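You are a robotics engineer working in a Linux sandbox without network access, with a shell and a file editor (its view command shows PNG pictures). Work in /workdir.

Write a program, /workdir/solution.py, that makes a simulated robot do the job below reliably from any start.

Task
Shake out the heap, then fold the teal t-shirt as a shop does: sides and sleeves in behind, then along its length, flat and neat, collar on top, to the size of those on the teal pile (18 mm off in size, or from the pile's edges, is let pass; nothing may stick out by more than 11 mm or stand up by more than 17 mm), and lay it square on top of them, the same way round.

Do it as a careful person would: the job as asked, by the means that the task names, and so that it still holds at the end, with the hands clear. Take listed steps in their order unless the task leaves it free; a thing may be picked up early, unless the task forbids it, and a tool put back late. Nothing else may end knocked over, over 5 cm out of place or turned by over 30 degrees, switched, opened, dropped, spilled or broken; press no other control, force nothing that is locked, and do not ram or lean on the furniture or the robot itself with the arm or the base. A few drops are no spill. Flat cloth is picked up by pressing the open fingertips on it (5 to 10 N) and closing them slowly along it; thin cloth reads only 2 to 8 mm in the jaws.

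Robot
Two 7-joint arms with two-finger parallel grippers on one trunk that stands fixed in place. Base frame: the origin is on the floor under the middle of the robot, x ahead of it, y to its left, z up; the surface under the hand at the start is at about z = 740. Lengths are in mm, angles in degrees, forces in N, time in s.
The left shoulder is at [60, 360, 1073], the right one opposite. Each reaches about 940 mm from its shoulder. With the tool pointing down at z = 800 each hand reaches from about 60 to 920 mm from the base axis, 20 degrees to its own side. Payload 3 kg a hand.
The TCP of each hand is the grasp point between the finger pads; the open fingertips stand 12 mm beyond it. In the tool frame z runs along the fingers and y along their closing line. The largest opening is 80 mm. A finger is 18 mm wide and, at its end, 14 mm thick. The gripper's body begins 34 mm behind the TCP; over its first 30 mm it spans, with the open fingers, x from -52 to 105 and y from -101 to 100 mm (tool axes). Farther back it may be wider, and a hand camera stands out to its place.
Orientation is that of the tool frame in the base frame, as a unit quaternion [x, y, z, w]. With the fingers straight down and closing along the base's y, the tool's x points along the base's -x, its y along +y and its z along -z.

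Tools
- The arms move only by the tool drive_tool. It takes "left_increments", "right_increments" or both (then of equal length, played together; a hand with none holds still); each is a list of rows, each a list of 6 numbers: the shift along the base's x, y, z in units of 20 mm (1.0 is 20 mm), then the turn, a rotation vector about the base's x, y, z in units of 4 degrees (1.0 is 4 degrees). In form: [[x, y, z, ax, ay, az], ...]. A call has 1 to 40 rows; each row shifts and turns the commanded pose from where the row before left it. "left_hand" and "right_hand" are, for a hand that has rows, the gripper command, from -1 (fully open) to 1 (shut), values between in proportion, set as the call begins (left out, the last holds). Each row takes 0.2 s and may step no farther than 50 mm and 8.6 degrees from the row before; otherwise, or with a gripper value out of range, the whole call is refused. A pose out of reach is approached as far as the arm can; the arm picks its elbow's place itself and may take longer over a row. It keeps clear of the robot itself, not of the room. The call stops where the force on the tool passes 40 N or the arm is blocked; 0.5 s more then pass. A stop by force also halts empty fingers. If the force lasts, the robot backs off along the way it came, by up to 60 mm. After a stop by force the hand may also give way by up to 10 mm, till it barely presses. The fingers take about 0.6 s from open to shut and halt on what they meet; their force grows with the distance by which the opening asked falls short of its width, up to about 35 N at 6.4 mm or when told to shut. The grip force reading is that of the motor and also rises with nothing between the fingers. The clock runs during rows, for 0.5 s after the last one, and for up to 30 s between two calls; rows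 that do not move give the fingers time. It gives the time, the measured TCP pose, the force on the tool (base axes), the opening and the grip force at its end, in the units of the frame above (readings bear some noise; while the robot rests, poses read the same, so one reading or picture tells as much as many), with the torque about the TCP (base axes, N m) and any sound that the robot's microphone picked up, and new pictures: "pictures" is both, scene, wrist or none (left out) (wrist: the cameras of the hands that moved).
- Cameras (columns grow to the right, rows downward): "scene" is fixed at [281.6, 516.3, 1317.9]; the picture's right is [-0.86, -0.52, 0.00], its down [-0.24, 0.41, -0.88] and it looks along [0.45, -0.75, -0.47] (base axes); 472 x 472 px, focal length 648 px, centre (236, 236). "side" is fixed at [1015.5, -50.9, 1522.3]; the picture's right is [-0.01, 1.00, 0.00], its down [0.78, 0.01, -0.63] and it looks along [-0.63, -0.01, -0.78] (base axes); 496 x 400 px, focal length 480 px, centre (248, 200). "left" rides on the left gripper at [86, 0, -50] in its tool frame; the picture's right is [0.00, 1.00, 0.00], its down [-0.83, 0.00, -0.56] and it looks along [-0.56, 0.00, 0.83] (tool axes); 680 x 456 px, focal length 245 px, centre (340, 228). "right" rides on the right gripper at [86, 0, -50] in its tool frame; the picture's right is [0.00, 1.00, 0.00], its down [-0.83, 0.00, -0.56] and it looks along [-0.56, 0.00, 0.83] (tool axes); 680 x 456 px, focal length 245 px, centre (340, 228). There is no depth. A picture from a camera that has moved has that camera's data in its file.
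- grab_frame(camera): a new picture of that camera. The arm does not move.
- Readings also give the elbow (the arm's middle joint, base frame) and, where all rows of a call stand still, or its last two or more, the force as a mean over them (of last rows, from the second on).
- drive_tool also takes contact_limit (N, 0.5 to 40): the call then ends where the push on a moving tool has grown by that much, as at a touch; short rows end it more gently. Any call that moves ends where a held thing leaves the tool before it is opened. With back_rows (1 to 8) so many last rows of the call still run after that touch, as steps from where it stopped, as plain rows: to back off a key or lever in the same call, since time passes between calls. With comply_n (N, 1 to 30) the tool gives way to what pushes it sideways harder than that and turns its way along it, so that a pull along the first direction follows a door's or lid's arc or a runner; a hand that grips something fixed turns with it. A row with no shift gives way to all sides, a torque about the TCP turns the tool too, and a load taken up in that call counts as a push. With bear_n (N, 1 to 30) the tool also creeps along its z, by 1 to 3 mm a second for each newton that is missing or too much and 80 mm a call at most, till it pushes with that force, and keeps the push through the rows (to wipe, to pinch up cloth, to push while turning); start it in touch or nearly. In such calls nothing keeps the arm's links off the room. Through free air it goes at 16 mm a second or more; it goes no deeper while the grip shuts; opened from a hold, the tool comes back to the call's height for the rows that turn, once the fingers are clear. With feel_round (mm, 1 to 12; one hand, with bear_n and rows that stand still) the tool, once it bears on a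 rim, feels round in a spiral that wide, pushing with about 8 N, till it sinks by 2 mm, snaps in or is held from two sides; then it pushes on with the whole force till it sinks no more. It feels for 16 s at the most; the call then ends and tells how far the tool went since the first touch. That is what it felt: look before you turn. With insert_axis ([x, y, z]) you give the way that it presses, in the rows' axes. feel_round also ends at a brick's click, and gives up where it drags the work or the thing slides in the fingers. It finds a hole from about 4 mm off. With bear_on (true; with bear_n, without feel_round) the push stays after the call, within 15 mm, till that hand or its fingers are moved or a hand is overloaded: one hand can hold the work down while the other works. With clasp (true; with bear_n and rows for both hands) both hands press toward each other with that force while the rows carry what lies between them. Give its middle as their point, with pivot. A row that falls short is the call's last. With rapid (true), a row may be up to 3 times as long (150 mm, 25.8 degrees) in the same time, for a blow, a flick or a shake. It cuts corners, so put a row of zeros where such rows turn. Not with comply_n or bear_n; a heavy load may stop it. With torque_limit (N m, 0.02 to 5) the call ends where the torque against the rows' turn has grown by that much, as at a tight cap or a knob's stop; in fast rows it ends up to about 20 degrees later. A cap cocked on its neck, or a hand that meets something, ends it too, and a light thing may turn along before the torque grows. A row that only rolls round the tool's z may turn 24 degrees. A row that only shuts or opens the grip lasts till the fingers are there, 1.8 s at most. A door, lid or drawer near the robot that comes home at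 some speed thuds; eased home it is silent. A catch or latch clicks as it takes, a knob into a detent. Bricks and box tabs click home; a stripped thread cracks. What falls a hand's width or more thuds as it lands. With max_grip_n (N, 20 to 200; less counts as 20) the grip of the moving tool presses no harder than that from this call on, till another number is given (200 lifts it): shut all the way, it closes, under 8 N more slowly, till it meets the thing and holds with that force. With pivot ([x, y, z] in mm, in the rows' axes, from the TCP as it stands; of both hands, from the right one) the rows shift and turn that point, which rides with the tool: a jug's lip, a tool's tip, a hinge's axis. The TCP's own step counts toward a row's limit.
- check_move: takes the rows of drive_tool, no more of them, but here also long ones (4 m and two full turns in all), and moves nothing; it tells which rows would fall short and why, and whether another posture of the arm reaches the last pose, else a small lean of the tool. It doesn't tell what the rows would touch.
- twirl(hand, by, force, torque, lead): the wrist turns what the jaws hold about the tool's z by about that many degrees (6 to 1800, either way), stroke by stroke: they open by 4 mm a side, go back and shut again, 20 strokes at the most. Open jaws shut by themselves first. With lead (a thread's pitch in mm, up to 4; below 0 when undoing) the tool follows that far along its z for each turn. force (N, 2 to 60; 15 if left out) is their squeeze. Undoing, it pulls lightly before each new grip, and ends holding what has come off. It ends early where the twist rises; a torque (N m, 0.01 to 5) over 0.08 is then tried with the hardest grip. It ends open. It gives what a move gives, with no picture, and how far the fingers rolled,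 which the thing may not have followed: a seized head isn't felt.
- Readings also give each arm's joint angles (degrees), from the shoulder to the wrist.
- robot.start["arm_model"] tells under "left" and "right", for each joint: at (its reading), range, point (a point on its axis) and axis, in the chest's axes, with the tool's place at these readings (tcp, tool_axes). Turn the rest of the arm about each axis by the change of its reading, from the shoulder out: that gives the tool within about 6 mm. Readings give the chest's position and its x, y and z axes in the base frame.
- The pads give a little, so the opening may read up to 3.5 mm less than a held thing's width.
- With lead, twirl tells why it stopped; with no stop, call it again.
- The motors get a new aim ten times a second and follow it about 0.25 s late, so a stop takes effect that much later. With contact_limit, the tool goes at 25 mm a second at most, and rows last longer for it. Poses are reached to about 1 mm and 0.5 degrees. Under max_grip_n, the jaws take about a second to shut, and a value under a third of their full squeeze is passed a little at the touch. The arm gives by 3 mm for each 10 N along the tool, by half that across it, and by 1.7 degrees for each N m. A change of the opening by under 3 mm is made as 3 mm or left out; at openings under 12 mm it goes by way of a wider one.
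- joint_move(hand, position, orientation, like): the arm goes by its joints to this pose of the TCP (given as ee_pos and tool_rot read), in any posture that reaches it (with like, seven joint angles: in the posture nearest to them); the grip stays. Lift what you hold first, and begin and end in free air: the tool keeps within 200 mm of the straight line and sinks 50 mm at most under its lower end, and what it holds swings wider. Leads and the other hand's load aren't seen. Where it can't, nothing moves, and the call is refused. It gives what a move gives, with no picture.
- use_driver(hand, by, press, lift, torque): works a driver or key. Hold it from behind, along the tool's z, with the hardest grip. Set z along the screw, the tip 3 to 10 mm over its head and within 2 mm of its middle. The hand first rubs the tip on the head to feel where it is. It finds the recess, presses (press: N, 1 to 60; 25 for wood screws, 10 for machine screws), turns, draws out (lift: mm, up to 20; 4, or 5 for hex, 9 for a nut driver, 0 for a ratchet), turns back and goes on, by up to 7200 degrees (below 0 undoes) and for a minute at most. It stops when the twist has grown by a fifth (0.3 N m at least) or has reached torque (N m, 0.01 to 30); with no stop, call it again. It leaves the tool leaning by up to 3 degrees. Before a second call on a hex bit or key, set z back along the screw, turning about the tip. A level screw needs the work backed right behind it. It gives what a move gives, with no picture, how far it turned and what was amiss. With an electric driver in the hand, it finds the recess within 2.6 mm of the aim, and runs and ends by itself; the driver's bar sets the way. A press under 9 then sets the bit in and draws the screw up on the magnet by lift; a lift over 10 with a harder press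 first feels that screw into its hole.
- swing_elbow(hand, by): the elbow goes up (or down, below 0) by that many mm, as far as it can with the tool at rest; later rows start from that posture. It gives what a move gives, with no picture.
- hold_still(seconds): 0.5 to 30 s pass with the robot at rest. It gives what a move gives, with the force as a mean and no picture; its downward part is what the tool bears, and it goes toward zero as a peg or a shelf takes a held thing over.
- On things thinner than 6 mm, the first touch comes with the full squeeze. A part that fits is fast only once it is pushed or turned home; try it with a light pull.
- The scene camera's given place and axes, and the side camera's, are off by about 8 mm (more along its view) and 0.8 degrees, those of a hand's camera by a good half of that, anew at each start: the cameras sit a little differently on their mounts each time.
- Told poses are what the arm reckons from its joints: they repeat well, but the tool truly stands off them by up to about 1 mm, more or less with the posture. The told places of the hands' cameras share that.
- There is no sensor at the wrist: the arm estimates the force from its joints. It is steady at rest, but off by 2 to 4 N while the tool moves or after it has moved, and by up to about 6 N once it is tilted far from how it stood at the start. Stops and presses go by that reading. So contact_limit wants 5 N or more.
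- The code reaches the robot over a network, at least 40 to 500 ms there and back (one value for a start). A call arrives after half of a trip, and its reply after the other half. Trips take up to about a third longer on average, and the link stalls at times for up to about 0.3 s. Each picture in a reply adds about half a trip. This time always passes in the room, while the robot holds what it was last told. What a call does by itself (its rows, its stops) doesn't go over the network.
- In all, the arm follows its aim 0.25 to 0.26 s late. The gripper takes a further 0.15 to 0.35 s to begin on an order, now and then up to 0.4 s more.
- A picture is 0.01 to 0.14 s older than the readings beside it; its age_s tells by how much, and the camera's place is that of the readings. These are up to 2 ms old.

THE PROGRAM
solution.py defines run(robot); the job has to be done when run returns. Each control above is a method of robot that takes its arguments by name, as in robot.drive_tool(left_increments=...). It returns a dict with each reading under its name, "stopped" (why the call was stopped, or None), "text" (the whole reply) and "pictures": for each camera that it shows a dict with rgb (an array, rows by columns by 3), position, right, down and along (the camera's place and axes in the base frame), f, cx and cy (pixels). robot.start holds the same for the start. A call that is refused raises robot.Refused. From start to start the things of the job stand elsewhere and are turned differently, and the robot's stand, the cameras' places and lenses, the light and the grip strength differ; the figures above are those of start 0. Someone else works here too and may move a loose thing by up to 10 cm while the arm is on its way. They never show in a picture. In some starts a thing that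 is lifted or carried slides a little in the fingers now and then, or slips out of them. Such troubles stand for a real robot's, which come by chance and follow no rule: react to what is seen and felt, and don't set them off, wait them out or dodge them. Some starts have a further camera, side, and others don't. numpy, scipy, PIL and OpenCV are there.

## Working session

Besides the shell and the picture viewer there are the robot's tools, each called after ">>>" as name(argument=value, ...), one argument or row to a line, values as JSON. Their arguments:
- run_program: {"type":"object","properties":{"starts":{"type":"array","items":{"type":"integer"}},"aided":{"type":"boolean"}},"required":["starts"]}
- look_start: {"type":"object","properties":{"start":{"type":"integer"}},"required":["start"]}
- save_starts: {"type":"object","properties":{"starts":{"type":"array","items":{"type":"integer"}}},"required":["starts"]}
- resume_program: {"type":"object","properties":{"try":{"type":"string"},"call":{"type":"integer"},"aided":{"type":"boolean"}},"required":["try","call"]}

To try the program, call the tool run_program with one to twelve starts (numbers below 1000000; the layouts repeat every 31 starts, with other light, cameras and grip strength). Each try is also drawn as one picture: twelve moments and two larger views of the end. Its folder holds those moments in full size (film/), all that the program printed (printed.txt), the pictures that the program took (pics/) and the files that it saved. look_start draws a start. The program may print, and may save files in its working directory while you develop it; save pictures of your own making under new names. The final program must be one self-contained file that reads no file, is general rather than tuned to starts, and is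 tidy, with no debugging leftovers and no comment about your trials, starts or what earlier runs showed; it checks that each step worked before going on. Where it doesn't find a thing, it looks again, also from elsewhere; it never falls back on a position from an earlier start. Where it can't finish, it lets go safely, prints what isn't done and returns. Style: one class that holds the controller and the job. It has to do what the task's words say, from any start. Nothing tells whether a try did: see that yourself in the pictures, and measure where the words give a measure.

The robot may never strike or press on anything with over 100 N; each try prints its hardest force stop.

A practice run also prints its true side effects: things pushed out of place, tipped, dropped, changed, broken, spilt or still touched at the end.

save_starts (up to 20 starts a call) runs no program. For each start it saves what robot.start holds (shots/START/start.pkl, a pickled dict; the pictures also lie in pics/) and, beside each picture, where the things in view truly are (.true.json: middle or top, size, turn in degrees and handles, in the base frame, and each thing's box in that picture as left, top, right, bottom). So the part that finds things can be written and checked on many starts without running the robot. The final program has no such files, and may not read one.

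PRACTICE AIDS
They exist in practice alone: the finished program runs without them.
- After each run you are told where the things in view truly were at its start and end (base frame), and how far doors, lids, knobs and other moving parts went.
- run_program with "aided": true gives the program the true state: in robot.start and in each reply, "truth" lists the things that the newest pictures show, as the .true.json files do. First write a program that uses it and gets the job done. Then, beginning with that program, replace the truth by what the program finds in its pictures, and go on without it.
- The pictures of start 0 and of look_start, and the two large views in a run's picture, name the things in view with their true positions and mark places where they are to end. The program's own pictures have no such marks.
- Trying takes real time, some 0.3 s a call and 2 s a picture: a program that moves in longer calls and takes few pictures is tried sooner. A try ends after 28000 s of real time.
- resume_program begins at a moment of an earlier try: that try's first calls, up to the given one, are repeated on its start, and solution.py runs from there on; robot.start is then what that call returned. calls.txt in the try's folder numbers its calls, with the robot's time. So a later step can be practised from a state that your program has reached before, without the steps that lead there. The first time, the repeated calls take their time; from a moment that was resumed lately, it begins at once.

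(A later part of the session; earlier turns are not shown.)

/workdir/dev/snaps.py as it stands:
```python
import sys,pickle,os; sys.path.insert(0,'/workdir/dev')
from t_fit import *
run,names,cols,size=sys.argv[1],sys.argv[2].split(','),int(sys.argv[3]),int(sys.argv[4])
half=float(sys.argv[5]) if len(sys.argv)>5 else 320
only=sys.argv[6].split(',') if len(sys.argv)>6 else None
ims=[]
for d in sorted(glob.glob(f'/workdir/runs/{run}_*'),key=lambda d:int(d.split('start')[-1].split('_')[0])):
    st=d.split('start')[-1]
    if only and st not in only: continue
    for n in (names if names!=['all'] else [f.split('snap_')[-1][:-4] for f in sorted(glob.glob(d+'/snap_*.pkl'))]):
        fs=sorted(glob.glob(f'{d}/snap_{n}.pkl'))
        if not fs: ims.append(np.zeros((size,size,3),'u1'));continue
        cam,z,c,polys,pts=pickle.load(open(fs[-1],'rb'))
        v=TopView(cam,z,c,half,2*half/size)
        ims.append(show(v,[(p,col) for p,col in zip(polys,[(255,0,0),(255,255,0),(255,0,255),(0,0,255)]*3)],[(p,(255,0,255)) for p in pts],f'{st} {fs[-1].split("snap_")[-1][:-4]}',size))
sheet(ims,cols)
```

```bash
            pose = np.r_[np.asarray(point) - 12 * sin * way, TABLE + 12 * cos + 6 * sin, yaw, lean * way]
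            if 236 < self.stretch(hand, pose) < 711:
                return pose
        return None

    def grip_pose(self, hand, point, closing, slack):
        """A touching pose that closes along a heading, give or take a slack; None if out of reach."""
        azimuth = heading(self.outward(hand, point))
        side = 1 if hand == "right" else -1
        for off in sorted(np.arange(-slack, slack + 1, 5), key=abs):
            twist = (side * (closing + off - 90 - azimuth) - 22) % 180 + 22
            pose = self.touching(hand, point, azimuth + side * twist)
            if pose is not None:
                return pose
        return None

    def holding(self, *hands):
        return all(0.9 < self.read[h + "_width"] < 25 for h in hands)

    def pinch(self, poses, opening, thick=3.0, force=7):
        """Presses the open fingertips on the cloth and closes them."""
        require(all(p is not None for p in poses.values()), "the cloth lies out of reach")
        grip = {h: opening for h in poses}
        if any(self.aim[h][2] < p[2] + 110 for h, p in poses.items()):
            self.glide({h: self.moved(h, max(p[2] + 110 - self.aim[h][2], 0)) for h, p in poses.items()}, grip=grip)
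        if not self.glide({h: [p + 90 * UP, p + (thick + 25) * UP] for h, p in poses.items()}, (90, 35), grip, 1, True):
            self.travel({h: p + 90 * UP for h, p in poses.items()}, grip)
        require(self.glide({h: p + thick * UP for h, p in poses.items()}, 13), "a hand did not get to the cloth")
        still, shut = {h: [[0] * 6] for h in poses}, {h: 0 for h in poses}
        if self.drive(still, shut, bear_n=force)["stopped"]:
            for _ in range(3):
                if not self.drive(still, shut)["stopped"]:
                    break
            force = 0
        for h in poses:
            self.aim[h] = self.measured(h, self.aim[h][3]) - 0.3 * force * UP  # the arm gives under the push
        require(self.holding(*poses), "a pinch came up empty")

    def carry(self, paths, *pace, **options):
        """Moves hands that hold the cloth."""
        arrived = self.glide(paths, *pace, **options)
        require(self.holding(*paths), "the cloth slipped out of a hand")
        require(arrived, "an arm was stopped on its way")

    def shake(self, hands, times):
        self.carry({h: [self.moved(h, -115), self.aim[h]] * times for h in hands}, 130, rapid=True)

    def lay(self, ends, way, height, tension, shakes=0, lead=0):
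        """Lifts what the hands hold, and lays it down in a direction until they stand at their ends (x, y, yaw)."""
        middle = np.mean([end[:2] for end in ends.values()], axis=0)

        def pose(h, back, z, pull=tension):
            p = ends[h][:2] + unit(ends[h][:2] - middle) * pull / 2
            return np.r_[p - back * way, TABLE + z, ends[h][2], 0, 0]

        sweep = height - 8 + lead
        self.carry({h: [self.moved(h, 25), pose(h, sweep, height + 30 * bool(shakes))] for h in HANDS},
                   (25, 48), rest=0 if shakes else 3)
        if shakes:
            self.shake(HANDS, shakes)
        self.carry({h: [pose(h, sweep * 0.4 + 8, height * 0.4 + 13), pose(h, 22, 30), pose(h, 14, 22, 0)]
                    for h in HANDS}, (42, 30, 14))

    def let_go(self, hands, opening, rise=90):
        self.drive({h: [[0] * 6] for h in hands}, {h: opening for h in hands})
        self.glide({h: self.moved(h, rise) for h in hands}, 45)

    def lay_out(self, hand):
        """Lets the shirt hang from one hand, and lays it along the table."""
        first, end = (self.start, self.start + 480) if hand == "left" else (190, self.hem_side + 80)
        turn = np.r_[self.aim[hand][3], 0, 0]
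        path = [np.r_[self.aim[hand][:2], TABLE + 450], self.at(self.line, first, 450), self.at(self.line, end, 30)]
        if not self.glide({hand: [np.r_[point, turn] for point in path]}):
            self.glide({hand: np.r_[self.aim[hand][:2], TABLE + 70, turn]})
        self.middle = self.at(self.line, (first + end) / 2)
        self.let_go([hand], 70, 120)
        self.withdraw([hand])

    def put_down(self):
        """Lays what is still held on the table, and takes both hands away."""
        laden = [h for h in HANDS if self.holding(h) and self.aim[h][2] > TABLE + 45][:1]
        others = [h for h in HANDS if h not in laden]
        self.let_go(others, 70, 100)
        self.withdraw(others)
        for hand in laden:
            self.lay_out(hand)

    # ---- looking ----

    def camera(self, hand):
        return corrected(self.read["pictures"][hand], self.mount[hand])

    def overhead(self, hand, point, height):
        """The pose that puts a hand's camera above a point, looking down."""
        azimuth = heading(self.outward(hand, point))
        side = 1 if hand == "right" else -1
        yaw = side * np.clip(180, side * azimuth + 150, side * azimuth + 200)
        way = ray(yaw + 180)
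        return np.r_[np.asarray(point) - 75 * way, TABLE + height - 88, yaw, 34 * way]

    def look(self, hand, point, height, z=4):
        """A top view round a point, drawn for what lies z above the table."""
        poses = {hand: self.overhead(hand, point, height)}
        other = HANDS[hand == "left"]
        if not self.holding(other):
            poses[other] = self.park(other)
        self.travel(poses, {h: 80 for h in poses}, "wrist")
        return top_view(self.camera(hand), TABLE + z, point)

    def see_pile(self, z=30):
        """Finds the top shirt of the pile from above, looking from several places if need be."""
        first = self.park("right")[:2] + (120, 140) if self.pile is None else self.pile[:2]
        for shift in ((0, 0), (-60, 120), (-60, -140), (90, 0)):
            found = find_pile(self.look("right", first + shift, 470, z))
            if found:
                self.pile, self.pile_size = found
                return True
        return False

    def shirt_outline(self, view):
        """The outline of the teal cloth that is not the pile, or None."""
        corners, eye = place(self.pile, box(*(self.pile_size + 36))), view.cam["position"]
        shadow = [eye[:2] + (corners - eye[:2]) * (eye[2] - view.z) / (eye[2] - z) for z in (TABLE, PILE_TOP)]
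        hull = cv2.convexHull(np.vstack(shadow).astype("f4"))[:, 0]
        found = outlines(view, cv2.fillPoly(view.teal.copy(), [cells(view, hull)], 0), 9000)
        return found[0] if found else None

    def survey(self):
        """Calibrates the hand cameras, and finds the pile, the heap and the table's edge."""
        shots = []
        for left, right in (([560, 250, 1200, 0, -12, 0], [540, -250, 1200, 0, -12, 0]),
                            ([600, 200, 1180, -90, 0, 15], [600, -200, 1180, 90, 0, -15]),
                            ([640, 130, 1000, -180, 20, -15], [600, -220, 1000, 175, 20, 0]),
                            ([600, 200, 1200, -180, 30, 0], [560, -220, 1200, 175, 30, 0])):
            self.travel({"left": np.array(left), "right": np.array(right)}, pictures="wrist")
            shots += [(h, self.read["pictures"][h]) for h in HANDS]
        self.mount = calibrate(shots, (650, -50))
        cams = [corrected(cam, self.mount[h]) for h, cam in shots]
        require(self.see_pile(), "the pile is not in sight")
        heaps = (self.shirt_outline(top_view(cam, TABLE + 10, (650, 0))) for cam in cams[::-2] + cams[-2::-2])
        self.middle = next((heap.mean(0) for heap in heaps if heap is not None), self.pile[:2])
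        self.edge = find_table([top_view(cam, TABLE, (600, 50), 600, 4) for cam in cams[:4] + cams[6:]], self.middle)

    def see_shirt(self, model, point, height, headings=range(0, 360, 8), within=10):
        """Fits a traced model to the shirt; gives the share of it that fits."""
        view = self.look("left", point, height)
        self.outline = self.shirt_outline(view)
        require(self.outline is not None, "the shirt is not where it was laid")
        self.model, self.middle = model, self.outline.mean(0)
        self.frame, miss = match(model, self.outline, headings)
        self.face_up = any(encloses(self.outline, middle) for middle in prints(view))
        return np.mean(miss < within)

    def spot(self, point):
        """Where a point of the pattern lies, going by the part of the outline round it; also the heading there."""
        weights = np.exp(-(np.linalg.norm(self.model[0] - point, axis=1) / 130) ** 2) + 0.004
        frame, _ = settle(self.model, self.outline, self.frame, (30, 20, 12, 8, 8), weights)
        return place(frame, point), frame[2]

    def side_line(self, v):
        """The frame of the straight line through a folded side."""
        p = local(self.frame, trace(self.outline, 3.0)[0])
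        p = p[(abs(p[:, 1] - v) < 45) & (p[:, 0] > 60) & (p[:, 0] < 450)]
        require(len(p) > 50, "a folded side is not in sight")
        slope, offset = np.polyfit(p[:, 0], p[:, 1], 1)
        return np.r_[place(self.frame, (0, offset)), self.frame[2] + np.degrees(np.arctan(slope))]

    def at(self, depth, side, z=None):
        """A place given by its depth from the table's edge and its way along that edge, to the left."""
        p = place(self.edge, (depth, side))
        return p if z is None else np.r_[p, TABLE + z]

    def plan(self):
        """Sets out where the shirt is spread (work) and folded (strip): left of the pile, its hem toward it."""
        self.near = self.edge[:2] @ ray(self.edge[2])
        pile_side = local(self.edge, place(self.pile, box(*self.pile_size)))[:, 1].max()
        self.hem_side = max(pile_side + 55, -130)
        self.depth = max(200, 600 - self.near)
        self.line, self.start = self.depth - 50, max(self.hem_side + 110, 30)
        work = self.at(np.clip(285, 560 - self.near, 675 - self.near), self.hem_side + LENGTH)
        strip = self.at(max(14, 410 - self.near) + CREASE, max(pile_side + 38, -130) + LENGTH)
        self.work, self.strip = np.r_[work, self.edge[2] - 90], np.r_[strip, self.edge[2] - 90]

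    # ---- shaking out ----

    def take_corner(self):
        """Pinches the shirt with the left hand by a sleeve, by the corner chosen before or by the sharpest one."""
        for point, height in ((self.middle, 400), (place(self.work, (240, 0)), 560), (self.pile[:2] + (0, 150), 560)):
            outline = self.shirt_outline(self.look("left", point, height, z=8))
            if outline is not None:
                break
        self.laid = outline is None
        require(not self.laid, "the shirt is not in sight on the table")
        self.middle = outline.mean(0)
        corners = tips(outline)
        grips = [(tip - 22 * way, heading(way) + 90, 80) for tip, way in corners]
        if self.next_corner is not None:
            tip, way = min(corners, key=lambda corner: np.linalg.norm(corner[0] - self.next_corner))
            grips.insert(0, (tip - 14 * way, heading(way), 44))
        for side in (1, -1):
            frame, miss = match(sleeve(side), outline)
            if np.mean(miss < 8) > 0.84:
                grips.insert(0, (place(frame, (114, 232 * side)), frame[2] + 75 * side, 44))
        missed, self.missed, self.next_corner = self.missed, np.zeros(2), None
        for point, closing, opening in grips:
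            pose = self.grip_pose("left", point, closing, 30)
            if pose is not None and local(self.edge, point)[0] > 15 and np.linalg.norm(point - missed) > 30:
                self.missed = point
                self.pinch({"left": pose}, opening)
                self.missed = np.zeros(2)
                return
        raise RuntimeError("no corner of the shirt lies within reach")

    def take_tail(self):
        """Shakes the shirt by the corner in the left hand, draws it along the table and takes its far end too."""
        turn = np.r_[np.clip(self.aim["left"][3], -150, -40), 0, 0]
        high, *low = (np.r_[self.at(self.line, self.start + way, z), turn]
                      for way, z in ((-20, 575), (500, 60), (581, 60)))
        self.carry({"left": [self.moved("left", 150), high]}, 70, rapid=True)
        self.shake(["left"], 2)
        self.carry({"left": low})
        outline = self.shirt_outline(self.look("right", self.at(self.line, self.start + 150), 330))
        require(outline is not None, "the shirt's tail is not in sight")
        self.middle = outline.mean(0)
        lengths = np.linalg.norm(outline - self.aim["left"][:2], axis=1)
        tip = outline[lengths.argmax()]
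        way = unit(tip - outline[np.linalg.norm(outline - tip, axis=1) < 45].mean(0))
        pose = self.grip_pose("right", tip - 14 * way, heading(way), 45)
        if pose is None or lengths.max() < 385:
            self.glide({"left": self.moved("left", -25)})
            self.next_corner = tip
            raise RuntimeError("the shirt did not fall open")
        self.pinch({"right": pose}, 44)

    def lay_diagonal(self):
        """Shakes the shirt between both hands and lays it down toward the robot; the right hand keeps its hold."""
        span = min(np.linalg.norm(self.aim["left"][:2] - self.aim["right"][:2]) + 55, 490)
        first, end = min(self.depth + 220, 850 - self.near), self.depth - 150

        def pose(h, depth, z, slack=0):
            side = self.hem_side + 10 + (span - slack if h == "left" else 0)
            return np.r_[self.at(depth, side, z), self.aim[h][3], 0, 0]

        self.carry({h: [self.moved(h, 90), pose(h, self.depth, 440)] for h in HANDS}, 60, rapid=True)
        self.shake(HANDS, 2)
        self.carry({h: [pose(h, first, 350), pose(h, end + 30, 40), pose(h, end, 22, 15)] for h in HANDS})
        self.let_go(["left"], 70)

    def find_side(self):
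        """Checks that a sleeve shows and the right hand has the hem of that side; gives how far down it holds."""
        share = self.see_shirt(sleeve(1), self.at(self.depth, self.hem_side + 280), 520,
                               self.edge[2] - 90 - np.arange(20, 70, 6))
        u, v = local(self.frame, self.aim["right"][:2])
        if share < 0.8 or not 320 < u < 520 or abs(v - 160) > 55:
            self.regrips += 1
            free = self.outline[local(self.edge, self.outline)[:, 0].argmax()]
            self.next_corner = self.aim["right"][:2] if self.regrips % 2 else free
            raise RuntimeError("the hands did not hold a sleeve and the hem")
        return min(u + 35, 462)

    def spread(self, side, hem=462):
        """Takes shoulder and hem of one side, shakes the shirt and lays that side down last, farthest away."""
        held = {"left": np.array([60, 128]), "right": np.array([hem, 158])}
        self.pinch({h: self.grip_pose(h, self.spot(held[h] * [1, side])[0], self.frame[2] + 90, 90)
                    for h in HANDS if not self.holding(h)}, 44)
        turn = wrapped(self.work[2] - self.frame[2])
        ends = {h: np.r_[place(self.work, held[h]), self.aim[h][3] + turn] for h in HANDS}
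        self.carry({h: self.moved(h, 95) for h in HANDS})
        self.lay(ends, across(ray(self.work[2])), 420, 14, 2, 25)
        self.let_go(HANDS, 50)
        share = self.see_shirt(pattern(), place(self.work, (240, 0)), 520)
        require(share > 0.42 and abs(wrapped(self.frame[2] - self.work[2])) < 30, "the shirt does not lie flat")

    def shake_out(self):
        self.take_corner()
        self.take_tail()
        self.lay_diagonal()
        self.spread(1, self.find_side())
        if not self.face_up:
            self.spread(-1)
            require(self.face_up, "the shirt does not lie face up")

    # ---- folding ----

    def fold_near_side(self):
        held = {"left": (46, -CREASE), "right": (464, -CREASE)}
        spots = {h: self.spot(held[h]) for h in HANDS}
        self.pinch({h: self.grip_pose(h, point, turn + 90, 20) for h, (point, turn) in spots.items()}, 44)
        ends = {h: np.r_[place(self.strip, held[h]), self.aim[h][3] + wrapped(self.strip[2] - spots[h][1])]
                for h in HANDS}
        self.lay(ends, -across(ray(self.strip[2])), 385, 20, 1, 30)
        self.let_go(HANDS, 34, 70)
        share = self.see_shirt(pattern(1), place(self.strip, (240, 0)), 470, within=18)
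        require(share > 0.92 and self.face_up, "the first side did not fold in cleanly")

    def fold_far_side(self):
        line = self.side_line(-CREASE)
        points = {h: place(line, (local(line, self.spot((u, CREASE))[0])[0], 2 * CREASE))
                  for h, u in zip(HANDS, (46, 464))}
        way = across(ray(line[2]))
        self.pinch({h: self.grip_pose(h, points[h], heading(way), 20) for h in HANDS}, 44)
        self.lay({h: np.r_[points[h], self.aim[h][3]] for h in HANDS}, way, 191, 20)
        self.let_go(HANDS, 34, 70)

    def see_strip(self):
        """The frame where the strip is to be folded, heading to the collar, and half the way between the pinches."""
        self.withdraw(HANDS)
        share = self.see_shirt(pattern(2), place(self.strip, (240, 0)), 450)
        require(share > 0.85 and self.face_up, "the second side did not fold in cleanly")
        axis = (self.side_line(-CREASE) + self.side_line(CREASE)) / 2
        p = local(axis, self.outline)
        hem = np.median(p[(p[:, 0] > p[:, 0].max() - 30) & (abs(p[:, 1]) < 80), 0])
        u = (p[:, 0].min() + hem) / 2 - 11  # the collar's half lies outermost and uses up more in the bend
        v = p[abs(p[:, 0] - u) < 20, 1]
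        return np.r_[place(axis, (u, (v.max() + v.min()) / 2)), wrapped(axis[2] + 180)], np.ptp(v) / 2 - INSET

    def pair(self, frame, half, z, roll=0, pitch=0):
        """Both hands to either side of a frame's axis, leaned inward, and leaned so that they reach and have room."""
        points = dict(zip(HANDS, place(frame, [(0, half), (0, -half)])))
        axes = np.r_[0, 0, frame[2]]
        lean, out = np.array([pitch, -roll], float), local(axes, self.outward("left", points["left"]))
        while np.linalg.norm(lean) < 66 and self.stretch("left", np.r_[points["left"], z, 0, place(axes, lean)]) > 711:
            lean += 0.5 * unit(75 * out - lean)
        leans = dict(zip(HANDS, place(axes, [lean, lean * [1, -1]])))
        aside = ray(heading(self.outward("right", points["right"])) + self.aside)
        gap = (points["left"] - points["right"] - 3.5 * (leans["left"] - leans["right"])) @ aside
        leans["left"] -= min(max(self.room - gap, 0) / 3.5, 45) * aside
        return {h: leaned(points[h], z, frame[2] + turn, leans[h]) for h, turn in zip(HANDS, (-90, 90))}

    def follow(self, steps, *pace, **options):
        """Carries the cloth with both hands close together, with more room between the wrists where they meet."""
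        while True:
            poses = [self.pair(*step) for step in steps]
            arrived = self.glide({h: [p[h] for p in poses] for h in HANDS}, *pace, **options)
            require(self.holding(*HANDS), "the cloth slipped out of a hand")
            if arrived:
                return
            require(self.room < 300, "an arm was stopped on its way")
            self.room += 25
            gone = np.argmin([np.linalg.norm((p["right"] - self.aim["right"])[:3]) for p in poses])
            steps, pace = steps[gone:], (30,)

    def take_middle(self, frame, half):
        """Pinches both edges of the strip, the near one first, which then leans aside to let the other hand in."""
        points = dict(zip(HANDS, place(frame, [(0, half), (0, -half)])))
        poses = {h: self.touching(h, points[h], frame[2] + turn) for h, turn in zip(HANDS, (-90, 90))}
        require(all(p is not None for p in poses.values()), "the strip lies out of reach")
        self.swing("left", self.eased("left", poses["left"] + 140 * UP))
        self.pinch({"left": poses["left"]}, 76, 8, 9)
        inward = np.r_[unit(points["left"] - points["right"]), 0, 0, 0, 0]
        tight = poses["right"] + 18 * inward
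        for self.room, self.aside in itertools.product((225, 250, 275, 300), (78, 100, 55)):
            aside = self.pair(frame, half, TABLE + 52)["left"]
            if self.reaches({"left": [aside] * 3, "right": [self.aim["right"], tight + 90 * UP, tight]}):
                break
        self.carry({"left": [self.moved("left", 15), aside]}, 25)
        self.travel({"right": poses["right"] + 110 * UP}, {"right": 76}, "wrist")
        outline = self.shirt_outline(top_view(self.camera("right"), TABLE + 4, points["right"]))
        require(outline is not None, "the strip's far edge is not in sight")
        p = local(frame, outline)
        crept = p[abs(p[:, 0]) < 20, 1].min() + half + INSET
        self.pinch({"right": poses["right"] + np.clip(crept, 0, 15) * inward}, 76, 8, 9)
        self.carry({"right": self.moved("right", 25)}, 25)

    def over_pile(self, u, v=0):
        return np.r_[place(self.pile, (u, v)), self.pile[2]]

    def fold_onto_pile(self):
        """Lifts the strip by its middle, so that it folds in two, and lays it on the pile from the far end."""
        frame, half = self.see_strip()
        self.take_middle(frame, half)
        span, roll, pitch = 60, 17, 10
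        clear = frame + np.r_[60 * unit((600, 0) - frame[:2]), -8]
        beside = self.over_pile(20, 200)
        self.follow([(frame, half, TABLE + 60), ((frame + clear) / 2, span + 10, TABLE + 180, 12),
                     (clear, span + 5, TABLE + 290, roll),
                     *((clear + (beside - clear) * share, span, PILE_TOP + 275, roll) for share in (0.33, 0.66, 1)),
                     (self.over_pile(FAR_END), span, PILE_TOP + 275, roll)], 32, rest=3)
        self.room = 200
        self.follow([(self.over_pile(FAR_END), span, PILE_TOP + 235, roll),
                     (self.over_pile(-3), span, PILE_TOP + 112, roll, pitch / 2),
                     (self.over_pile(-81), span, PILE_TOP + 46, roll, pitch),
                     (self.over_pile(-91), half, PILE_TOP + 30, 0, pitch)], (42, 42, 30, 14))
        self.laid = True
        self.let_go(HANDS, 44, 80)
        self.withdraw(HANDS)

    # ---- at the pile ----

    def pressing(self, u, v):
        pose = self.touching("right", place(self.pile, (u, v)), self.pile[2] + 180)
        require(pose is not None, "the pile lies out of reach")
        return pose + (PILE_TOP - TABLE) * UP

    def shove(self, pose, speed):
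        """Moves the right hand in touch with the pile, going on where a jolt has stopped it."""
        for _ in range(6):
            self.glide({"right": pose}, speed)
            if not self.read["stopped"]:
                return

    def shortfall(self, margin):
        """How far the pile must come for the left hand to reach over its far end."""
        hand = place(self.pile, (FAR_END + margin, 60))
        for shift in range(0, 300, 5):
            point = hand - shift * ray(self.edge[2])
            if self.stretch("left", np.r_[point, PILE_TOP + 240, 0, 64 * self.outward("left", point)]) < 712:
                break
        return shift

    def draw_pile_near(self):
        """Finds the pile again and, if it is too far for the left hand, slides it nearer."""
        require(self.see_pile(), "the pile is not in sight")
        way = ray(self.edge[2])
        for _ in range(6):
            if self.shortfall(0) == 0:
                return
            before, pose = self.pile[:2], self.pressing(-15, 0)
            self.travel({"right": pose + 50 * UP}, {"right": 80})
            self.glide({"right": pose + 6 * UP}, 15)
            self.shove(pose - 12 * UP, 3)
            self.shove(pose - 12 * UP - np.r_[self.shortfall(12) * way, 0, 0, 0, 0], 6)
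            self.glide({"right": self.moved("right", 90)}, 30)
            require(self.see_pile(), "the pile is not in sight")
            self.drawn += (before - self.pile[:2]) @ way
        require(self.shortfall(-15) == 0, "the pile lies out of reach")

    def push_pile_back(self):
        """Pushes the pile by its lowest shirt to where it stood before it was drawn near."""
        for lean, like in itertools.product((28, 22, 16), (None, WRIST_OVER)):
            if self.drawn < 25:
                return
            before, way, axis = self.pile[:2].copy(), ray(self.edge[2]), ray(self.pile[2])
            behind, end = (np.r_[point, TABLE + 19, self.pile[2] + 180, lean * axis]
                           for point in (before - 150 * axis, before - FAR_END * axis + (self.drawn - 8) * way))
            try:
                self.swing("right", behind + 100 * UP, like)
            except self.robot.Refused:
                continue
            if self.glide({"right": behind}, 25, {"right": 80}) and abs(self.aim["right"][2] - behind[2]) < 3:
                self.shove(end, 10)
            back = self.aim["right"] - np.r_[30 * axis, 0, 0, 0, 0]
            self.glide({"right": [back, back + 110 * UP]}, 30)
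            self.pile[:2] = before + self.drawn / 2 * way
            require(self.see_pile(30 + 20 * self.laid), "the pile is not in sight")
            self.drawn -= (self.pile[:2] - before) @ way
        require(self.drawn < 40, "the pile is not back in its place")

    def pat(self):
        path = [self.pressing(u, v) + dz * UP for u, v in PATS for dz in (42, 7, 7, 42)]
        self.travel({"right": path[0] + 30 * UP}, {"right": 80})
        self.glide({"right": path}, (45, 18, 18, 42) * len(PATS))

    def check_stack(self):
        """Checks that the shirt keeps within the pile's edges and shows its print where the pile did."""
        view = self.look("right", self.pile[:2], 430, z=52)
        self.outline = next((o for o in outlines(view, view.teal) if encloses(o, self.pile[:2])), None)
        require(self.outline is not None, "the shirt is not on the pile")
        overhang = abs(local(self.pile, self.outline)).max(0) - self.pile_size / 2 - (11, 7)
        offsets = [abs(local(self.pile, middle) - (-45, 0)) / (25, 19) for middle in prints(view, 4000)]
        require(overhang.max() < 17 and any(offset.max() < 1 for offset in offsets),
                "the shirt does not lie square on the pile")

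    def take_from_pile(self):
        pose = self.grip_pose("right", place(self.pile, (50, -40)), self.pile[2], 90)
        require(pose is not None, "the pile lies out of reach")
        self.laid = False
        self.pinch({"right": pose + (PILE_TOP - TABLE) * UP}, 80, 22)
        self.put_down()

    # ---- the job ----

    def attempt(self):
        if self.edge is None:
            self.survey()
        else:
            if self.laid:
                self.take_from_pile()
            self.see_pile()
        self.plan()
        self.shake_out()
        self.fold_near_side()
        self.fold_far_side()
        self.draw_pile_near()
        self.fold_onto_pile()
        self.pat()
        self.check_stack()

    def succeeds(self, step):
        try:
            step()
        except (RuntimeError, ValueError, self.robot.Refused) as trouble:
            print(f"Setback: {trouble}.")
            return False
        return True

    def persist(self, step, times, left_undone):
        """Does a step, again if need be; after a setback the hands put down what they hold."""
        for _ in range(times):
            if self.succeeds(step):
                return
            self.succeeds(self.put_down)
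        print(f"Not done: {left_undone}.")

    def run(self):
        self.persist(self.attempt, TRIES, "the shirt does not lie folded on the pile")
        self.persist(self.push_pile_back, 2, "the pile is not back in its place")


def run(robot):
    ShirtFolder(robot).run()
E
awk 'length>120{print FILENAME":"NR": "length}' dev/main.py; python3 -m pyflakes dev/main.py 2>&1 | head; wc -l dev/main.py
cp dev/log.py dev/log_043.py
python3 - <<'E'
s=open('/workdir/dev/log.py').read()
s=s.replace("    def shot(a, name,","    def look(a, *x, **k):\n        a.view = super().look(*x, **k); return a.view\n    def shot(a, name,")
s=s.replace("'open_shirt': 'diag'","'find_side': 'diag'").replace("'take_middle': 'two'","'see_strip': 'two'")
s=s.replace("for _, m in a.view.prints(4000)","for m in prints(a.view, 4000)")
s=s.replace("'_run_code', 'follow')","'_run_code', 'follow')")
open('/workdir/dev/log.py','w').write(s)
E
grep -n "'w'" dev/log.py | head -3
echo 'cd /workdir; cat dev/main.py dev/log.py dev/exp.py > solution.py' > dev/build.sh
cat > dev/exp.py <<'E'
def run(robot):
    a = Dev(Spy(robot)); a.SCAN = True; a.run()
E
cp dev/exp.py dev/exp_full.py; sh dev/build.sh
python3 - <<'E'
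s=open('/workdir/dev/dry.py').read()
s=s.replace("import solution as S","import solution as S, dev.core as C0")
s=s.replace("S.pattern(","C0.pattern(")
open('/workdir/dev/dry.py','w').write(s)
E
cp /tmp/dry_start0/log.txt /tmp/dry_old.txt; python3 dev/dry.py 0 2>&1 | tail; diff <(sed 's/(.*\/[0-9]*)//; s/^\(#[0-9]*\) [^ ]*/\1/' /tmp/dry_old.txt) <(sed 's/(.*\/[0-9]*)//; s/^\(#[0-9]*\) [^ ]*/\1/' /tmp/dry_start0/log.txt) | cut -c1-170 | head -60
```

```text
python3.13: No module named pyflakes
997 dev/main.py
16:            tag = '/'.join([f.function for f in inspect.stack(0)[1:9] if f.function not in ('drive', 'glide', 'run', '<module>', 'carry', 'travel', 'w', '_run_code', 'follow')][:2])
47:            log('   @', note, 'across', ints(np.sort((c[:, :2] - mid) @ d)), 'hem', ints((o[:2, :2] - mid) @ d), 'cuffs', ints((o[2:, :2] - mid) @ d), ints(o[:, 2]), 'w', a.read['left_width'], a.read['right_width'])
133c133
<    joints ([12, 10, 5, 104, -1, 66, 17], [192, 325, 1370]) ([1, -8, 3, 127, 1, 61, 4], [98, -355, 1397]) 225 78 CREPT 4.0
---
>    joints ([12, 10, 5, 104, -1, 66, 17], [192, 325, 1370]) ([1, -8, 3, 127, 1, 61, 4], [98, -355, 1397]) 225 78 CREPT 0
161c161
< #77 r40 t=139.4  r:[562, -292, 800] F[0, 0, 0] w80.0
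---
> #77 r40 t=139.4  r:[606, -240, 818] F[0, 0, 0] w80.0
163c163
< #78 r7 t=141.6  r:[558, -244, 835] F[0, 0, 0] w80.0
---
> #78 r21 t=144.4  r:[558, -244, 835] F[0, 0, 0] w80.0
165c165
< #79 r4 t=143.2  r:[538, -259, 953] F[0, 0, 0] w80.0
---
> #79 r4 t=146.0  r:[538, -259, 953] F[0, 0, 0] w80.0
167c167
< #80 r3 t=144.6  r:[588, -204, 953] F[0, 0, 0] w80.0
---
> #80 r3 t=147.4  r:[588, -204, 953] F[0, 0, 0] w80.0
169c169
< #81 r3 t=146.0  r:[638, -259, 953] F[0, 0, 0] w80.0
---
> #81 r3 t=148.8  r:[638, -259, 953] F[0, 0, 0] w80.0
171c171
< #82 r3 t=147.4  r:[588, -314, 953] F[0, 0, 0] w80.0
---
> #82 r3 t=150.2  r:[588, -314, 953] F[0, 0, 0] w80.0
173c173
< #83 r3 t=148.8  l:[500, 400, 1020] F[0, 0, 0] w80.0 r:[588, -259, 1082] F[0, 0, 0] w80.0
---
> #83 r3 t=151.6  l:[500, 400, 1020] F[0, 0, 0] w80.0 r:[588, -259, 1082] F[0, 0, 0] w80.0
```

>>> run_program(
  starts=[20,21,22,23,24,25,26,27,28,29,30,4],
)

```text
start 20: the program ran to its end; ended at 196 s after 84 calls; force stops 1, the hardest at 40 N; side effects: none; picture: runs/044_start20/film.png
truly, at the start (base frame, mm): teal t-shirt middle [604.0, -68.0, 770.0], its own corners (two of the hem, then the upper outer ends) [[526.0, -51.0, 742.0], [595.0, -97.0, 745.0], [596.0, -154.0, 741.0], [545.0, 19.0, 741.0]], the middle of its top edge [704.0, -87.0, 749.0], 18% lying open; folded teal t-shirt middle [558.0, -373.0, 771.0], turned -92.0 degrees; folded teal t-shirt middle [567.0, -372.0, 750.0], turned -95.0 degrees
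truly, at the end (base frame, mm): teal t-shirt middle [542.0, -375.0, 793.0], its own corners (two of the hem, then the upper outer ends) [[674.0, -329.0, 791.0], [667.0, -428.0, 799.0], [584.0, -329.0, 796.0], [582.0, -354.0, 786.0]], the middle of its top edge [651.0, -388.0, 795.0], 27% lying open; folded teal t-shirt middle [558.0, -373.0, 771.0], turned -92.0 degrees; folded teal t-shirt middle [567.0, -372.0, 750.0], turned -95.0 degrees

start 21: the program ran to its end; ended at 489 s after 200 calls; force stops 1, the hardest at 54 N; side effects: none; picture: runs/044_start21/film.png
truly, at the start (base frame, mm): teal t-shirt middle [573.0, 7.0, 770.0], its own corners (two of the hem, then the upper outer ends) [[500.0, 40.0, 742.0], [558.0, -20.0, 745.0], [547.0, -75.0, 741.0], [533.0, 104.0, 741.0]], the middle of its top edge [667.0, -34.0, 749.0], 18% lying open; folded teal t-shirt middle [559.0, -295.0, 771.0], turned -91.0 degrees; folded teal t-shirt middle [568.0, -292.0, 750.0], turned -93.0 degrees
truly, at the end (base frame, mm): teal t-shirt middle [540.0, -293.0, 793.0], its own corners (two of the hem, then the upper outer ends) [[661.0, -270.0, 792.0], [633.0, -349.0, 789.0], [566.0, -251.0, 797.0], [582.0, -337.0, 801.0]], the middle of its top edge [659.0, -303.0, 796.0], 26% lying open; folded teal t-shirt middle [560.0, -292.0, 771.0], turned -92.0 degrees; folded teal t-shirt middle [568.0, -291.0, 750.0], turned -94.0 degrees
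Setback: an arm was stopped on its way.
Setback: a hand did not get to the cloth.
Setback: the shirt did not fall open.
Setback: the hands did not hold a sleeve and the hem.

start 22: the program ran to its end; ended at 1408 s after 625 calls; force stops 2, the hardest at 40 N; side effects: none; picture: runs/044_start22/film.png
truly, at the start (base frame, mm): teal t-shirt middle [526.0, 42.0, 770.0], its own corners (two of the hem, then the upper outer ends) [[446.0, 51.0, 742.0], [519.0, 12.0, 745.0], [526.0, -45.0, 741.0], [458.0, 122.0, 741.0]], the middle of its top edge [627.0, 32.0, 749.0], 18% lying open; folded teal t-shirt middle [457.0, -307.0, 771.0], turned -90.0 degrees; folded teal t-shirt middle [466.0, -304.0, 750.0], turned -93.0 degrees
truly, at the end (base frame, mm): teal t-shirt middle [510.0, 98.0, 748.0], its own corners (two of the hem, then the upper outer ends) [[441.0, 355.0, 742.0], [683.0, 203.0, 742.0], [520.0, -141.0, 742.0], [666.0, 124.0, 744.0]], the middle of its top edge [484.0, -91.0, 747.0], 51% lying open; folded teal t-shirt middle [457.0, -307.0, 771.0], turned -90.0 degrees; folded teal t-shirt middle [466.0, -304.0, 750.0], turned -93.0 degrees
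Setback: the pile lies out of reach.
Setback: the shirt did not fall open.
Setback: the pile lies out of reach.
Setback: the hands did not hold a sleeve and the hem.
Setback: the pile lies out of reach.
Setback: the shirt did not fall open.
Setback: the hands did not hold a sleeve and the hem.
Setback: the pile lies out of reach.
Setback: the shirt did not fall open.
Setback: the hands did not hold a sleeve and the hem.
Setback: the hands did not hold a sleeve and the hem.
Setback: the hands did not hold a sleeve and the hem.
Setback: the pile lies out of reach.
Setback: the hands did not hold a sleeve and the hem.
Not done: the shirt does not lie folded on the pile.

start 23: the program ran to its end; ended at 213 s after 83 calls; force stops 0; side effects: none; picture: runs/044_start23/film.png
truly, at the start (base frame, mm): teal t-shirt middle [601.0, -4.0, 770.0], its own corners (two of the hem, then the upper outer ends) [[528.0, 29.0, 742.0], [586.0, -31.0, 745.0], [576.0, -87.0, 741.0], [561.0, 93.0, 741.0]], the middle of its top edge [695.0, -44.0, 749.0], 18% lying open; folded teal t-shirt middle [595.0, -263.0, 771.0], turned -92.0 degrees; folded teal t-shirt middle [604.0, -262.0, 750.0], turned -95.0 degrees
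truly, at the end (base frame, mm): teal t-shirt middle [577.0, -261.0, 793.0], its own corners (two of the hem, then the upper outer ends) [[703.0, -234.0, 792.0], [672.0, -298.0, 787.0], [588.0, -220.0, 795.0], [626.0, -297.0, 797.0]], the middle of its top edge [699.0, -272.0, 798.0], 26% lying open; folded teal t-shirt middle [595.0, -263.0, 771.0], turned -92.0 degrees; folded teal t-shirt middle [604.0, -262.0, 750.0], turned -95.0 degrees

start 24: the program ran to its end; ended at 274 s after 115 calls; force stops 0; side effects: none; picture: runs/044_start24/film.png
truly, at the start (base frame, mm): teal t-shirt middle [628.0, 31.0, 770.0], its own corners (two of the hem, then the upper outer ends) [[560.0, 74.0, 742.0], [608.0, 7.0, 745.0], [590.0, -47.0, 741.0], [602.0, 132.0, 741.0]], the middle of its top edge [714.0, -23.0, 749.0], 18% lying open; folded teal t-shirt middle [637.0, -282.0, 771.0], turned -97.0 degrees; folded teal t-shirt middle [646.0, -286.0, 750.0], turned -100.0 degrees
truly, at the end (base frame, mm): teal t-shirt middle [624.0, -285.0, 793.0], its own corners (two of the hem, then the upper outer ends) [[766.0, -265.0, 796.0], [733.0, -387.0, 789.0], [666.0, -240.0, 795.0], [661.0, -299.0, 786.0]], the middle of its top edge [731.0, -304.0, 800.0], 27% lying open; folded teal t-shirt middle [637.0, -282.0, 771.0], turned -97.0 degrees; folded teal t-shirt middle [646.0, -286.0, 750.0], turned -100.0 degrees
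Setback: the hands did not hold a sleeve and the hem.

start 25: the program ran to its end; ended at 359 s after 159 calls; force stops 0; side effects: none; picture: runs/044_start25/film.png
truly, at the start (base frame, mm): teal t-shirt middle [640.0, 87.0, 770.0], its own corners (two of the hem, then the upper outer ends) [[559.0, 87.0, 742.0], [636.0, 56.0, 745.0], [650.0, 1.0, 741.0], [563.0, 159.0, 741.0]], the middle of its top edge [742.0, 89.0, 749.0], 18% lying open; folded teal t-shirt middle [574.0, -233.0, 771.0], turned -97.0 degrees; folded teal t-shirt middle [583.0, -236.0, 750.0], turned -100.0 degrees
truly, at the end (base frame, mm): teal t-shirt middle [562.0, -231.0, 793.0], its own corners (two of the hem, then the upper outer ends) [[704.0, -206.0, 778.0], [649.0, -308.0, 798.0], [601.0, -205.0, 794.0], [592.0, -255.0, 787.0]], the middle of its top edge [678.0, -245.0, 794.0], 28% lying open; folded teal t-shirt middle [574.0, -233.0, 771.0], turned -97.0 degrees; folded teal t-shirt middle [583.0, -236.0, 750.0], turned -100.0 degrees
Setback: the hands did not hold a sleeve and the hem.
Setback: the hands did not hold a sleeve and the hem.
Setback: the hands did not hold a sleeve and the hem.

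start 26: the program ran to its end; ended at 234 s after 85 calls; force stops 1, the hardest at 40 N; side effects: none; picture: runs/044_start26/film.png
truly, at the start (base frame, mm): teal t-shirt middle [544.0, 139.0, 770.0], its own corners (two of the hem, then the upper outer ends) [[477.0, 182.0, 742.0], [525.0, 115.0, 745.0], [507.0, 61.0, 741.0], [519.0, 241.0, 741.0]], the middle of its top edge [631.0, 85.0, 749.0], 18% lying open; folded teal t-shirt middle [482.0, -200.0, 771.0], turned -93.0 degrees; folded teal t-shirt middle [491.0, -200.0, 750.0], turned -96.0 degrees
truly, at the end (base frame, mm): teal t-shirt middle [473.0, -200.0, 793.0], its own corners (two of the hem, then the upper outer ends) [[609.0, -135.0, 784.0], [575.0, -289.0, 786.0], [510.0, -162.0, 793.0], [494.0, -209.0, 792.0]], the middle of its top edge [590.0, -212.0, 787.0], 26% lying open; folded teal t-shirt middle [482.0, -200.0, 771.0], turned -93.0 degrees; folded teal t-shirt middle [491.0, -200.0, 750.0], turned -96.0 degrees

start 27: the program ran to its end; ended at 231 s after 84 calls; force stops 1, the hardest at 40 N; side effects: none; picture: runs/044_start27/film.png
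truly, at the start (base frame, mm): teal t-shirt middle [694.0, 101.0, 770.0], its own corners (two of the hem, then the upper outer ends) [[613.0, 96.0, 742.0], [692.0, 70.0, 745.0], [709.0, 15.0, 741.0], [614.0, 168.0, 741.0]], the middle of its top edge [795.0, 107.0, 749.0], 17% lying open; folded teal t-shirt middle [634.0, -184.0, 771.0], turned -84.0 degrees; folded teal t-shirt middle [646.0, -175.0, 750.0], turned -87.0 degrees
truly, at the end (base frame, mm): teal t-shirt middle [622.0, -189.0, 792.0], its own corners (two of the hem, then the upper outer ends) [[761.0, -128.0, 786.0], [748.0, -255.0, 794.0], [661.0, -157.0, 796.0], [643.0, -187.0, 786.0]], the middle of its top edge [734.0, -176.0, 793.0], 28% lying open; folded teal t-shirt middle [634.0, -184.0, 771.0], turned -84.0 degrees; folded teal t-shirt middle [646.0, -175.0, 750.0], turned -87.0 degrees

start 28: the program ran to its end; ended at 191 s after 83 calls; force stops 0; side effects: none; picture: runs/044_start28/film.png
truly, at the start (base frame, mm): teal t-shirt middle [666.0, 107.0, 770.0], its own corners (two of the hem, then the upper outer ends) [[585.0, 105.0, 742.0], [663.0, 76.0, 745.0], [677.0, 21.0, 741.0], [588.0, 177.0, 741.0]], the middle of its top edge [768.0, 110.0, 749.0], 18% lying open; folded teal t-shirt middle [558.0, -172.0, 771.0], turned -92.0 degrees; folded teal t-shirt middle [567.0, -170.0, 750.0], turned -94.0 degrees
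truly, at the end (base frame, mm): teal t-shirt middle [544.0, -177.0, 793.0], its own corners (two of the hem, then the upper outer ends) [[661.0, -128.0, 786.0], [652.0, -245.0, 790.0], [608.0, -162.0, 796.0], [585.0, -205.0, 786.0]], the middle of its top edge [664.0, -188.0, 785.0], 27% lying open; folded teal t-shirt middle [558.0, -172.0, 771.0], turned -92.0 degrees; folded teal t-shirt middle [567.0, -170.0, 750.0], turned -94.0 degrees

start 29: the program ran to its end; ended at 733 s after 262 calls; force stops 12, the hardest at 56 N; side effects: none; picture: runs/044_start29/film.png
truly, at the start (base frame, mm): teal t-shirt middle [687.0, 64.0, 770.0], its own corners (two of the hem, then the upper outer ends) [[649.0, 135.0, 742.0], [658.0, 52.0, 745.0], [616.0, 14.0, 741.0], [714.0, 165.0, 741.0]], the middle of its top edge [736.0, -25.0, 749.0], 18% lying open; folded teal t-shirt middle [557.0, -167.0, 771.0], turned -140.0 degrees; folded teal t-shirt middle [562.0, -175.0, 750.0], turned -143.0 degrees
truly, at the end (base frame, mm): teal t-shirt middle [946.0, 358.0, 759.0], its own corners (two of the hem, then the upper outer ends) [[998.0, 286.0, 753.0], [937.0, 409.0, 804.0], [795.0, 177.0, 741.0], [1054.0, 291.0, 743.0]], the middle of its top edge [940.0, 337.0, 741.0], 30% lying open; folded teal t-shirt middle [557.0, -167.0, 771.0], turned -140.0 degrees; folded teal t-shirt middle [562.0, -175.0, 750.0], turned -143.0 degrees
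Setback: an arm was stopped on its way.
Setback: the shirt did not fall open.
Setback: the shirt did not fall open.
Setback: an arm was stopped on its way.
Setback: the shirt did not fall open.
Setback: the shirt did not fall open.
Setback: the shirt did not fall open.
Setback: the shirt did not fall open.
Setback: the shirt did not fall open.
Setback: the shirt did not fall open.
Setback: an arm was stopped on its way.
Setback: an arm was stopped on its way.
Setback: an arm was stopped on its way.
Setback: the shirt did not fall open.
Not done: the shirt does not lie folded on the pile.

start 30: the program ran to its end; ended at 212 s after 83 calls; force stops 0; side effects: none; picture: runs/044_start30/film.png
truly, at the start (base frame, mm): teal t-shirt middle [586.0, 77.0, 770.0], its own corners (two of the hem, then the upper outer ends) [[507.0, 65.0, 742.0], [587.0, 46.0, 745.0], [609.0, -6.0, 741.0], [500.0, 137.0, 741.0]], the middle of its top edge [687.0, 94.0, 749.0], 18% lying open; folded teal t-shirt middle [457.0, -250.0, 771.0], turned -91.0 degrees; folded teal t-shirt middle [466.0, -248.0, 750.0], turned -94.0 degrees
truly, at the end (base frame, mm): teal t-shirt middle [441.0, -254.0, 793.0], its own corners (two of the hem, then the upper outer ends) [[574.0, -206.0, 795.0], [554.0, -316.0, 783.0], [471.0, -208.0, 797.0], [472.0, -275.0, 787.0]], the middle of its top edge [555.0, -279.0, 797.0], 26% lying open; folded teal t-shirt middle [457.0, -250.0, 771.0], turned -91.0 degrees; folded teal t-shirt middle [466.0, -248.0, 750.0], turned -94.0 degrees

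start 4: the program ran to its end; ended at 216 s after 84 calls; force stops 1, the hardest at 40 N; side effects: none; picture: runs/044_start4/film.png
truly, at the start (base frame, mm): teal t-shirt middle [600.0, 162.0, 770.0], its own corners (two of the hem, then the upper outer ends) [[521.0, 149.0, 742.0], [601.0, 131.0, 745.0], [623.0, 79.0, 741.0], [513.0, 221.0, 741.0]], the middle of its top edge [700.0, 179.0, 749.0], 18% lying open; folded teal t-shirt middle [524.0, -158.0, 771.0], turned -89.0 degrees; folded teal t-shirt middle [532.0, -153.0, 750.0], turned -91.0 degrees
truly, at the end (base frame, mm): teal t-shirt middle [507.0, -157.0, 793.0], its own corners (two of the hem, then the upper outer ends) [[642.0, -105.0, 791.0], [615.0, -213.0, 785.0], [550.0, -120.0, 795.0], [536.0, -158.0, 794.0]], the middle of its top edge [625.0, -161.0, 791.0], 27% lying open; folded teal t-shirt middle [524.0, -158.0, 771.0], turned -89.0 degrees; folded teal t-shirt middle [532.0, -153.0, 750.0], turned -91.0 degrees
```

```bash
cd /workdir; for s in 4 20 21 22 23 24 25 26 27 28 29 30; do echo == $s $(grep -m1 '^pile' runs/044_start$s/log.txt); grep 'STACK' runs/044_start$s/log.txt | cut -c1-200; done;  python3 dev/snaps.py 044 '*stack' 5 380 190 4,20,21,23,24,25,26,27,28,30
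```

```text
== 4 pile [ 523.00755174 -156.59110829 -1.06652959] [226.10394666 198.55291789] edge [350, -3, 0] work [640, 476, -90] strip [513, 460, -90]
STACK [-126, -101] [119, 104] print [[-47, -1]]
== 20 pile [ 557.12649925 -372.14077344 -3.86363835] [222.09546396 202.40486138] edge [398, -3, 0] work [678, 342, -90] strip [515, 344, -90]
STACK [-127, -107] [112, 108] print [[-51, -7]]
== 21 pile [ 558.34484702 -296.2337764 -2.78397862] [224.42470392 200.18989662] edge [402, 0, 0] work [675, 348, -90] strip [514, 348, -90]
STACK [-130, -106] [113, 104] print [[-48, 1]]
== 22 pile [ 458.90629028 -307.67435131 -2.50358537] [226.94456264 199.98980027] edge [300, 0, 0] work [584, 348, -90] strip [509, 348, -90]
== 23 pile [ 594.36741613 -263.12229041 -3.83029074] [222.98868269 199.27859873] edge [348, 0, 0] work [632, 377, -90] strip [509, 360, -90]
STACK [-125, -104] [116, 110] print [[-48, -1]]
== 24 pile [ 636.49586613 -283.17517621 -8.6433585 ] [221.95742587 199.25823899] edge [452, 0, 0] work [675, 365, -90] strip [566, 348, -90]
STACK [-124, -109] [123, 103] print [[-47, -2]]
== 25 pile [ 574.7979967 -233.96476572 -9.13784351] [222.54189131 197.0312992 ] edge [404, 0, 0] work [675, 414, -90] strip [518, 397, -90]
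STACK [-124, -109] [120, 114] print [[-49, 13]]
== 26 pile [ 483.09896552 -199.82896076 -5.24733816] [227.81905011 198.61583656] edge [300, 0, 0] work [584, 442, -90] strip [509, 425, -90]
STACK [-121, -106] [121, 105] print [[-49, 1]]
== 27 pile [ 631.65850646 -184.28677056 4.21530751] [223.79301068 198.89016797] edge [402, 0, 0] work [675, 456, -90] strip [514, 439, -90]
STACK [-125, -108] [128, 110] print [[-52, 3]]
== 28 pile [ 557.68663334 -172.40832031 -3.75356383] [222.42826614 195.66052369] edge [402, 0, 0] work [675, 465, -90] strip [514, 448, -90]
STACK [-126, -109] [115, 106] print [[-46, -10]]
== 29 pile [ 556.24957582 -167.58985542 -52.694071 ] [225.33061878 197.50908333] edge [176, -176, -45] work [1047, 255, -135] strip [999, 279, -135]
== 30 pile [ 457.71662385 -251.69705967 -3.26266897] [228.30816127 198.8604866 ] edge [300, 0, 0] work [584, 387, -90] strip [509, 370, -90]
STACK [-126, -110] [119, 100] print [[-58, -13]]
```

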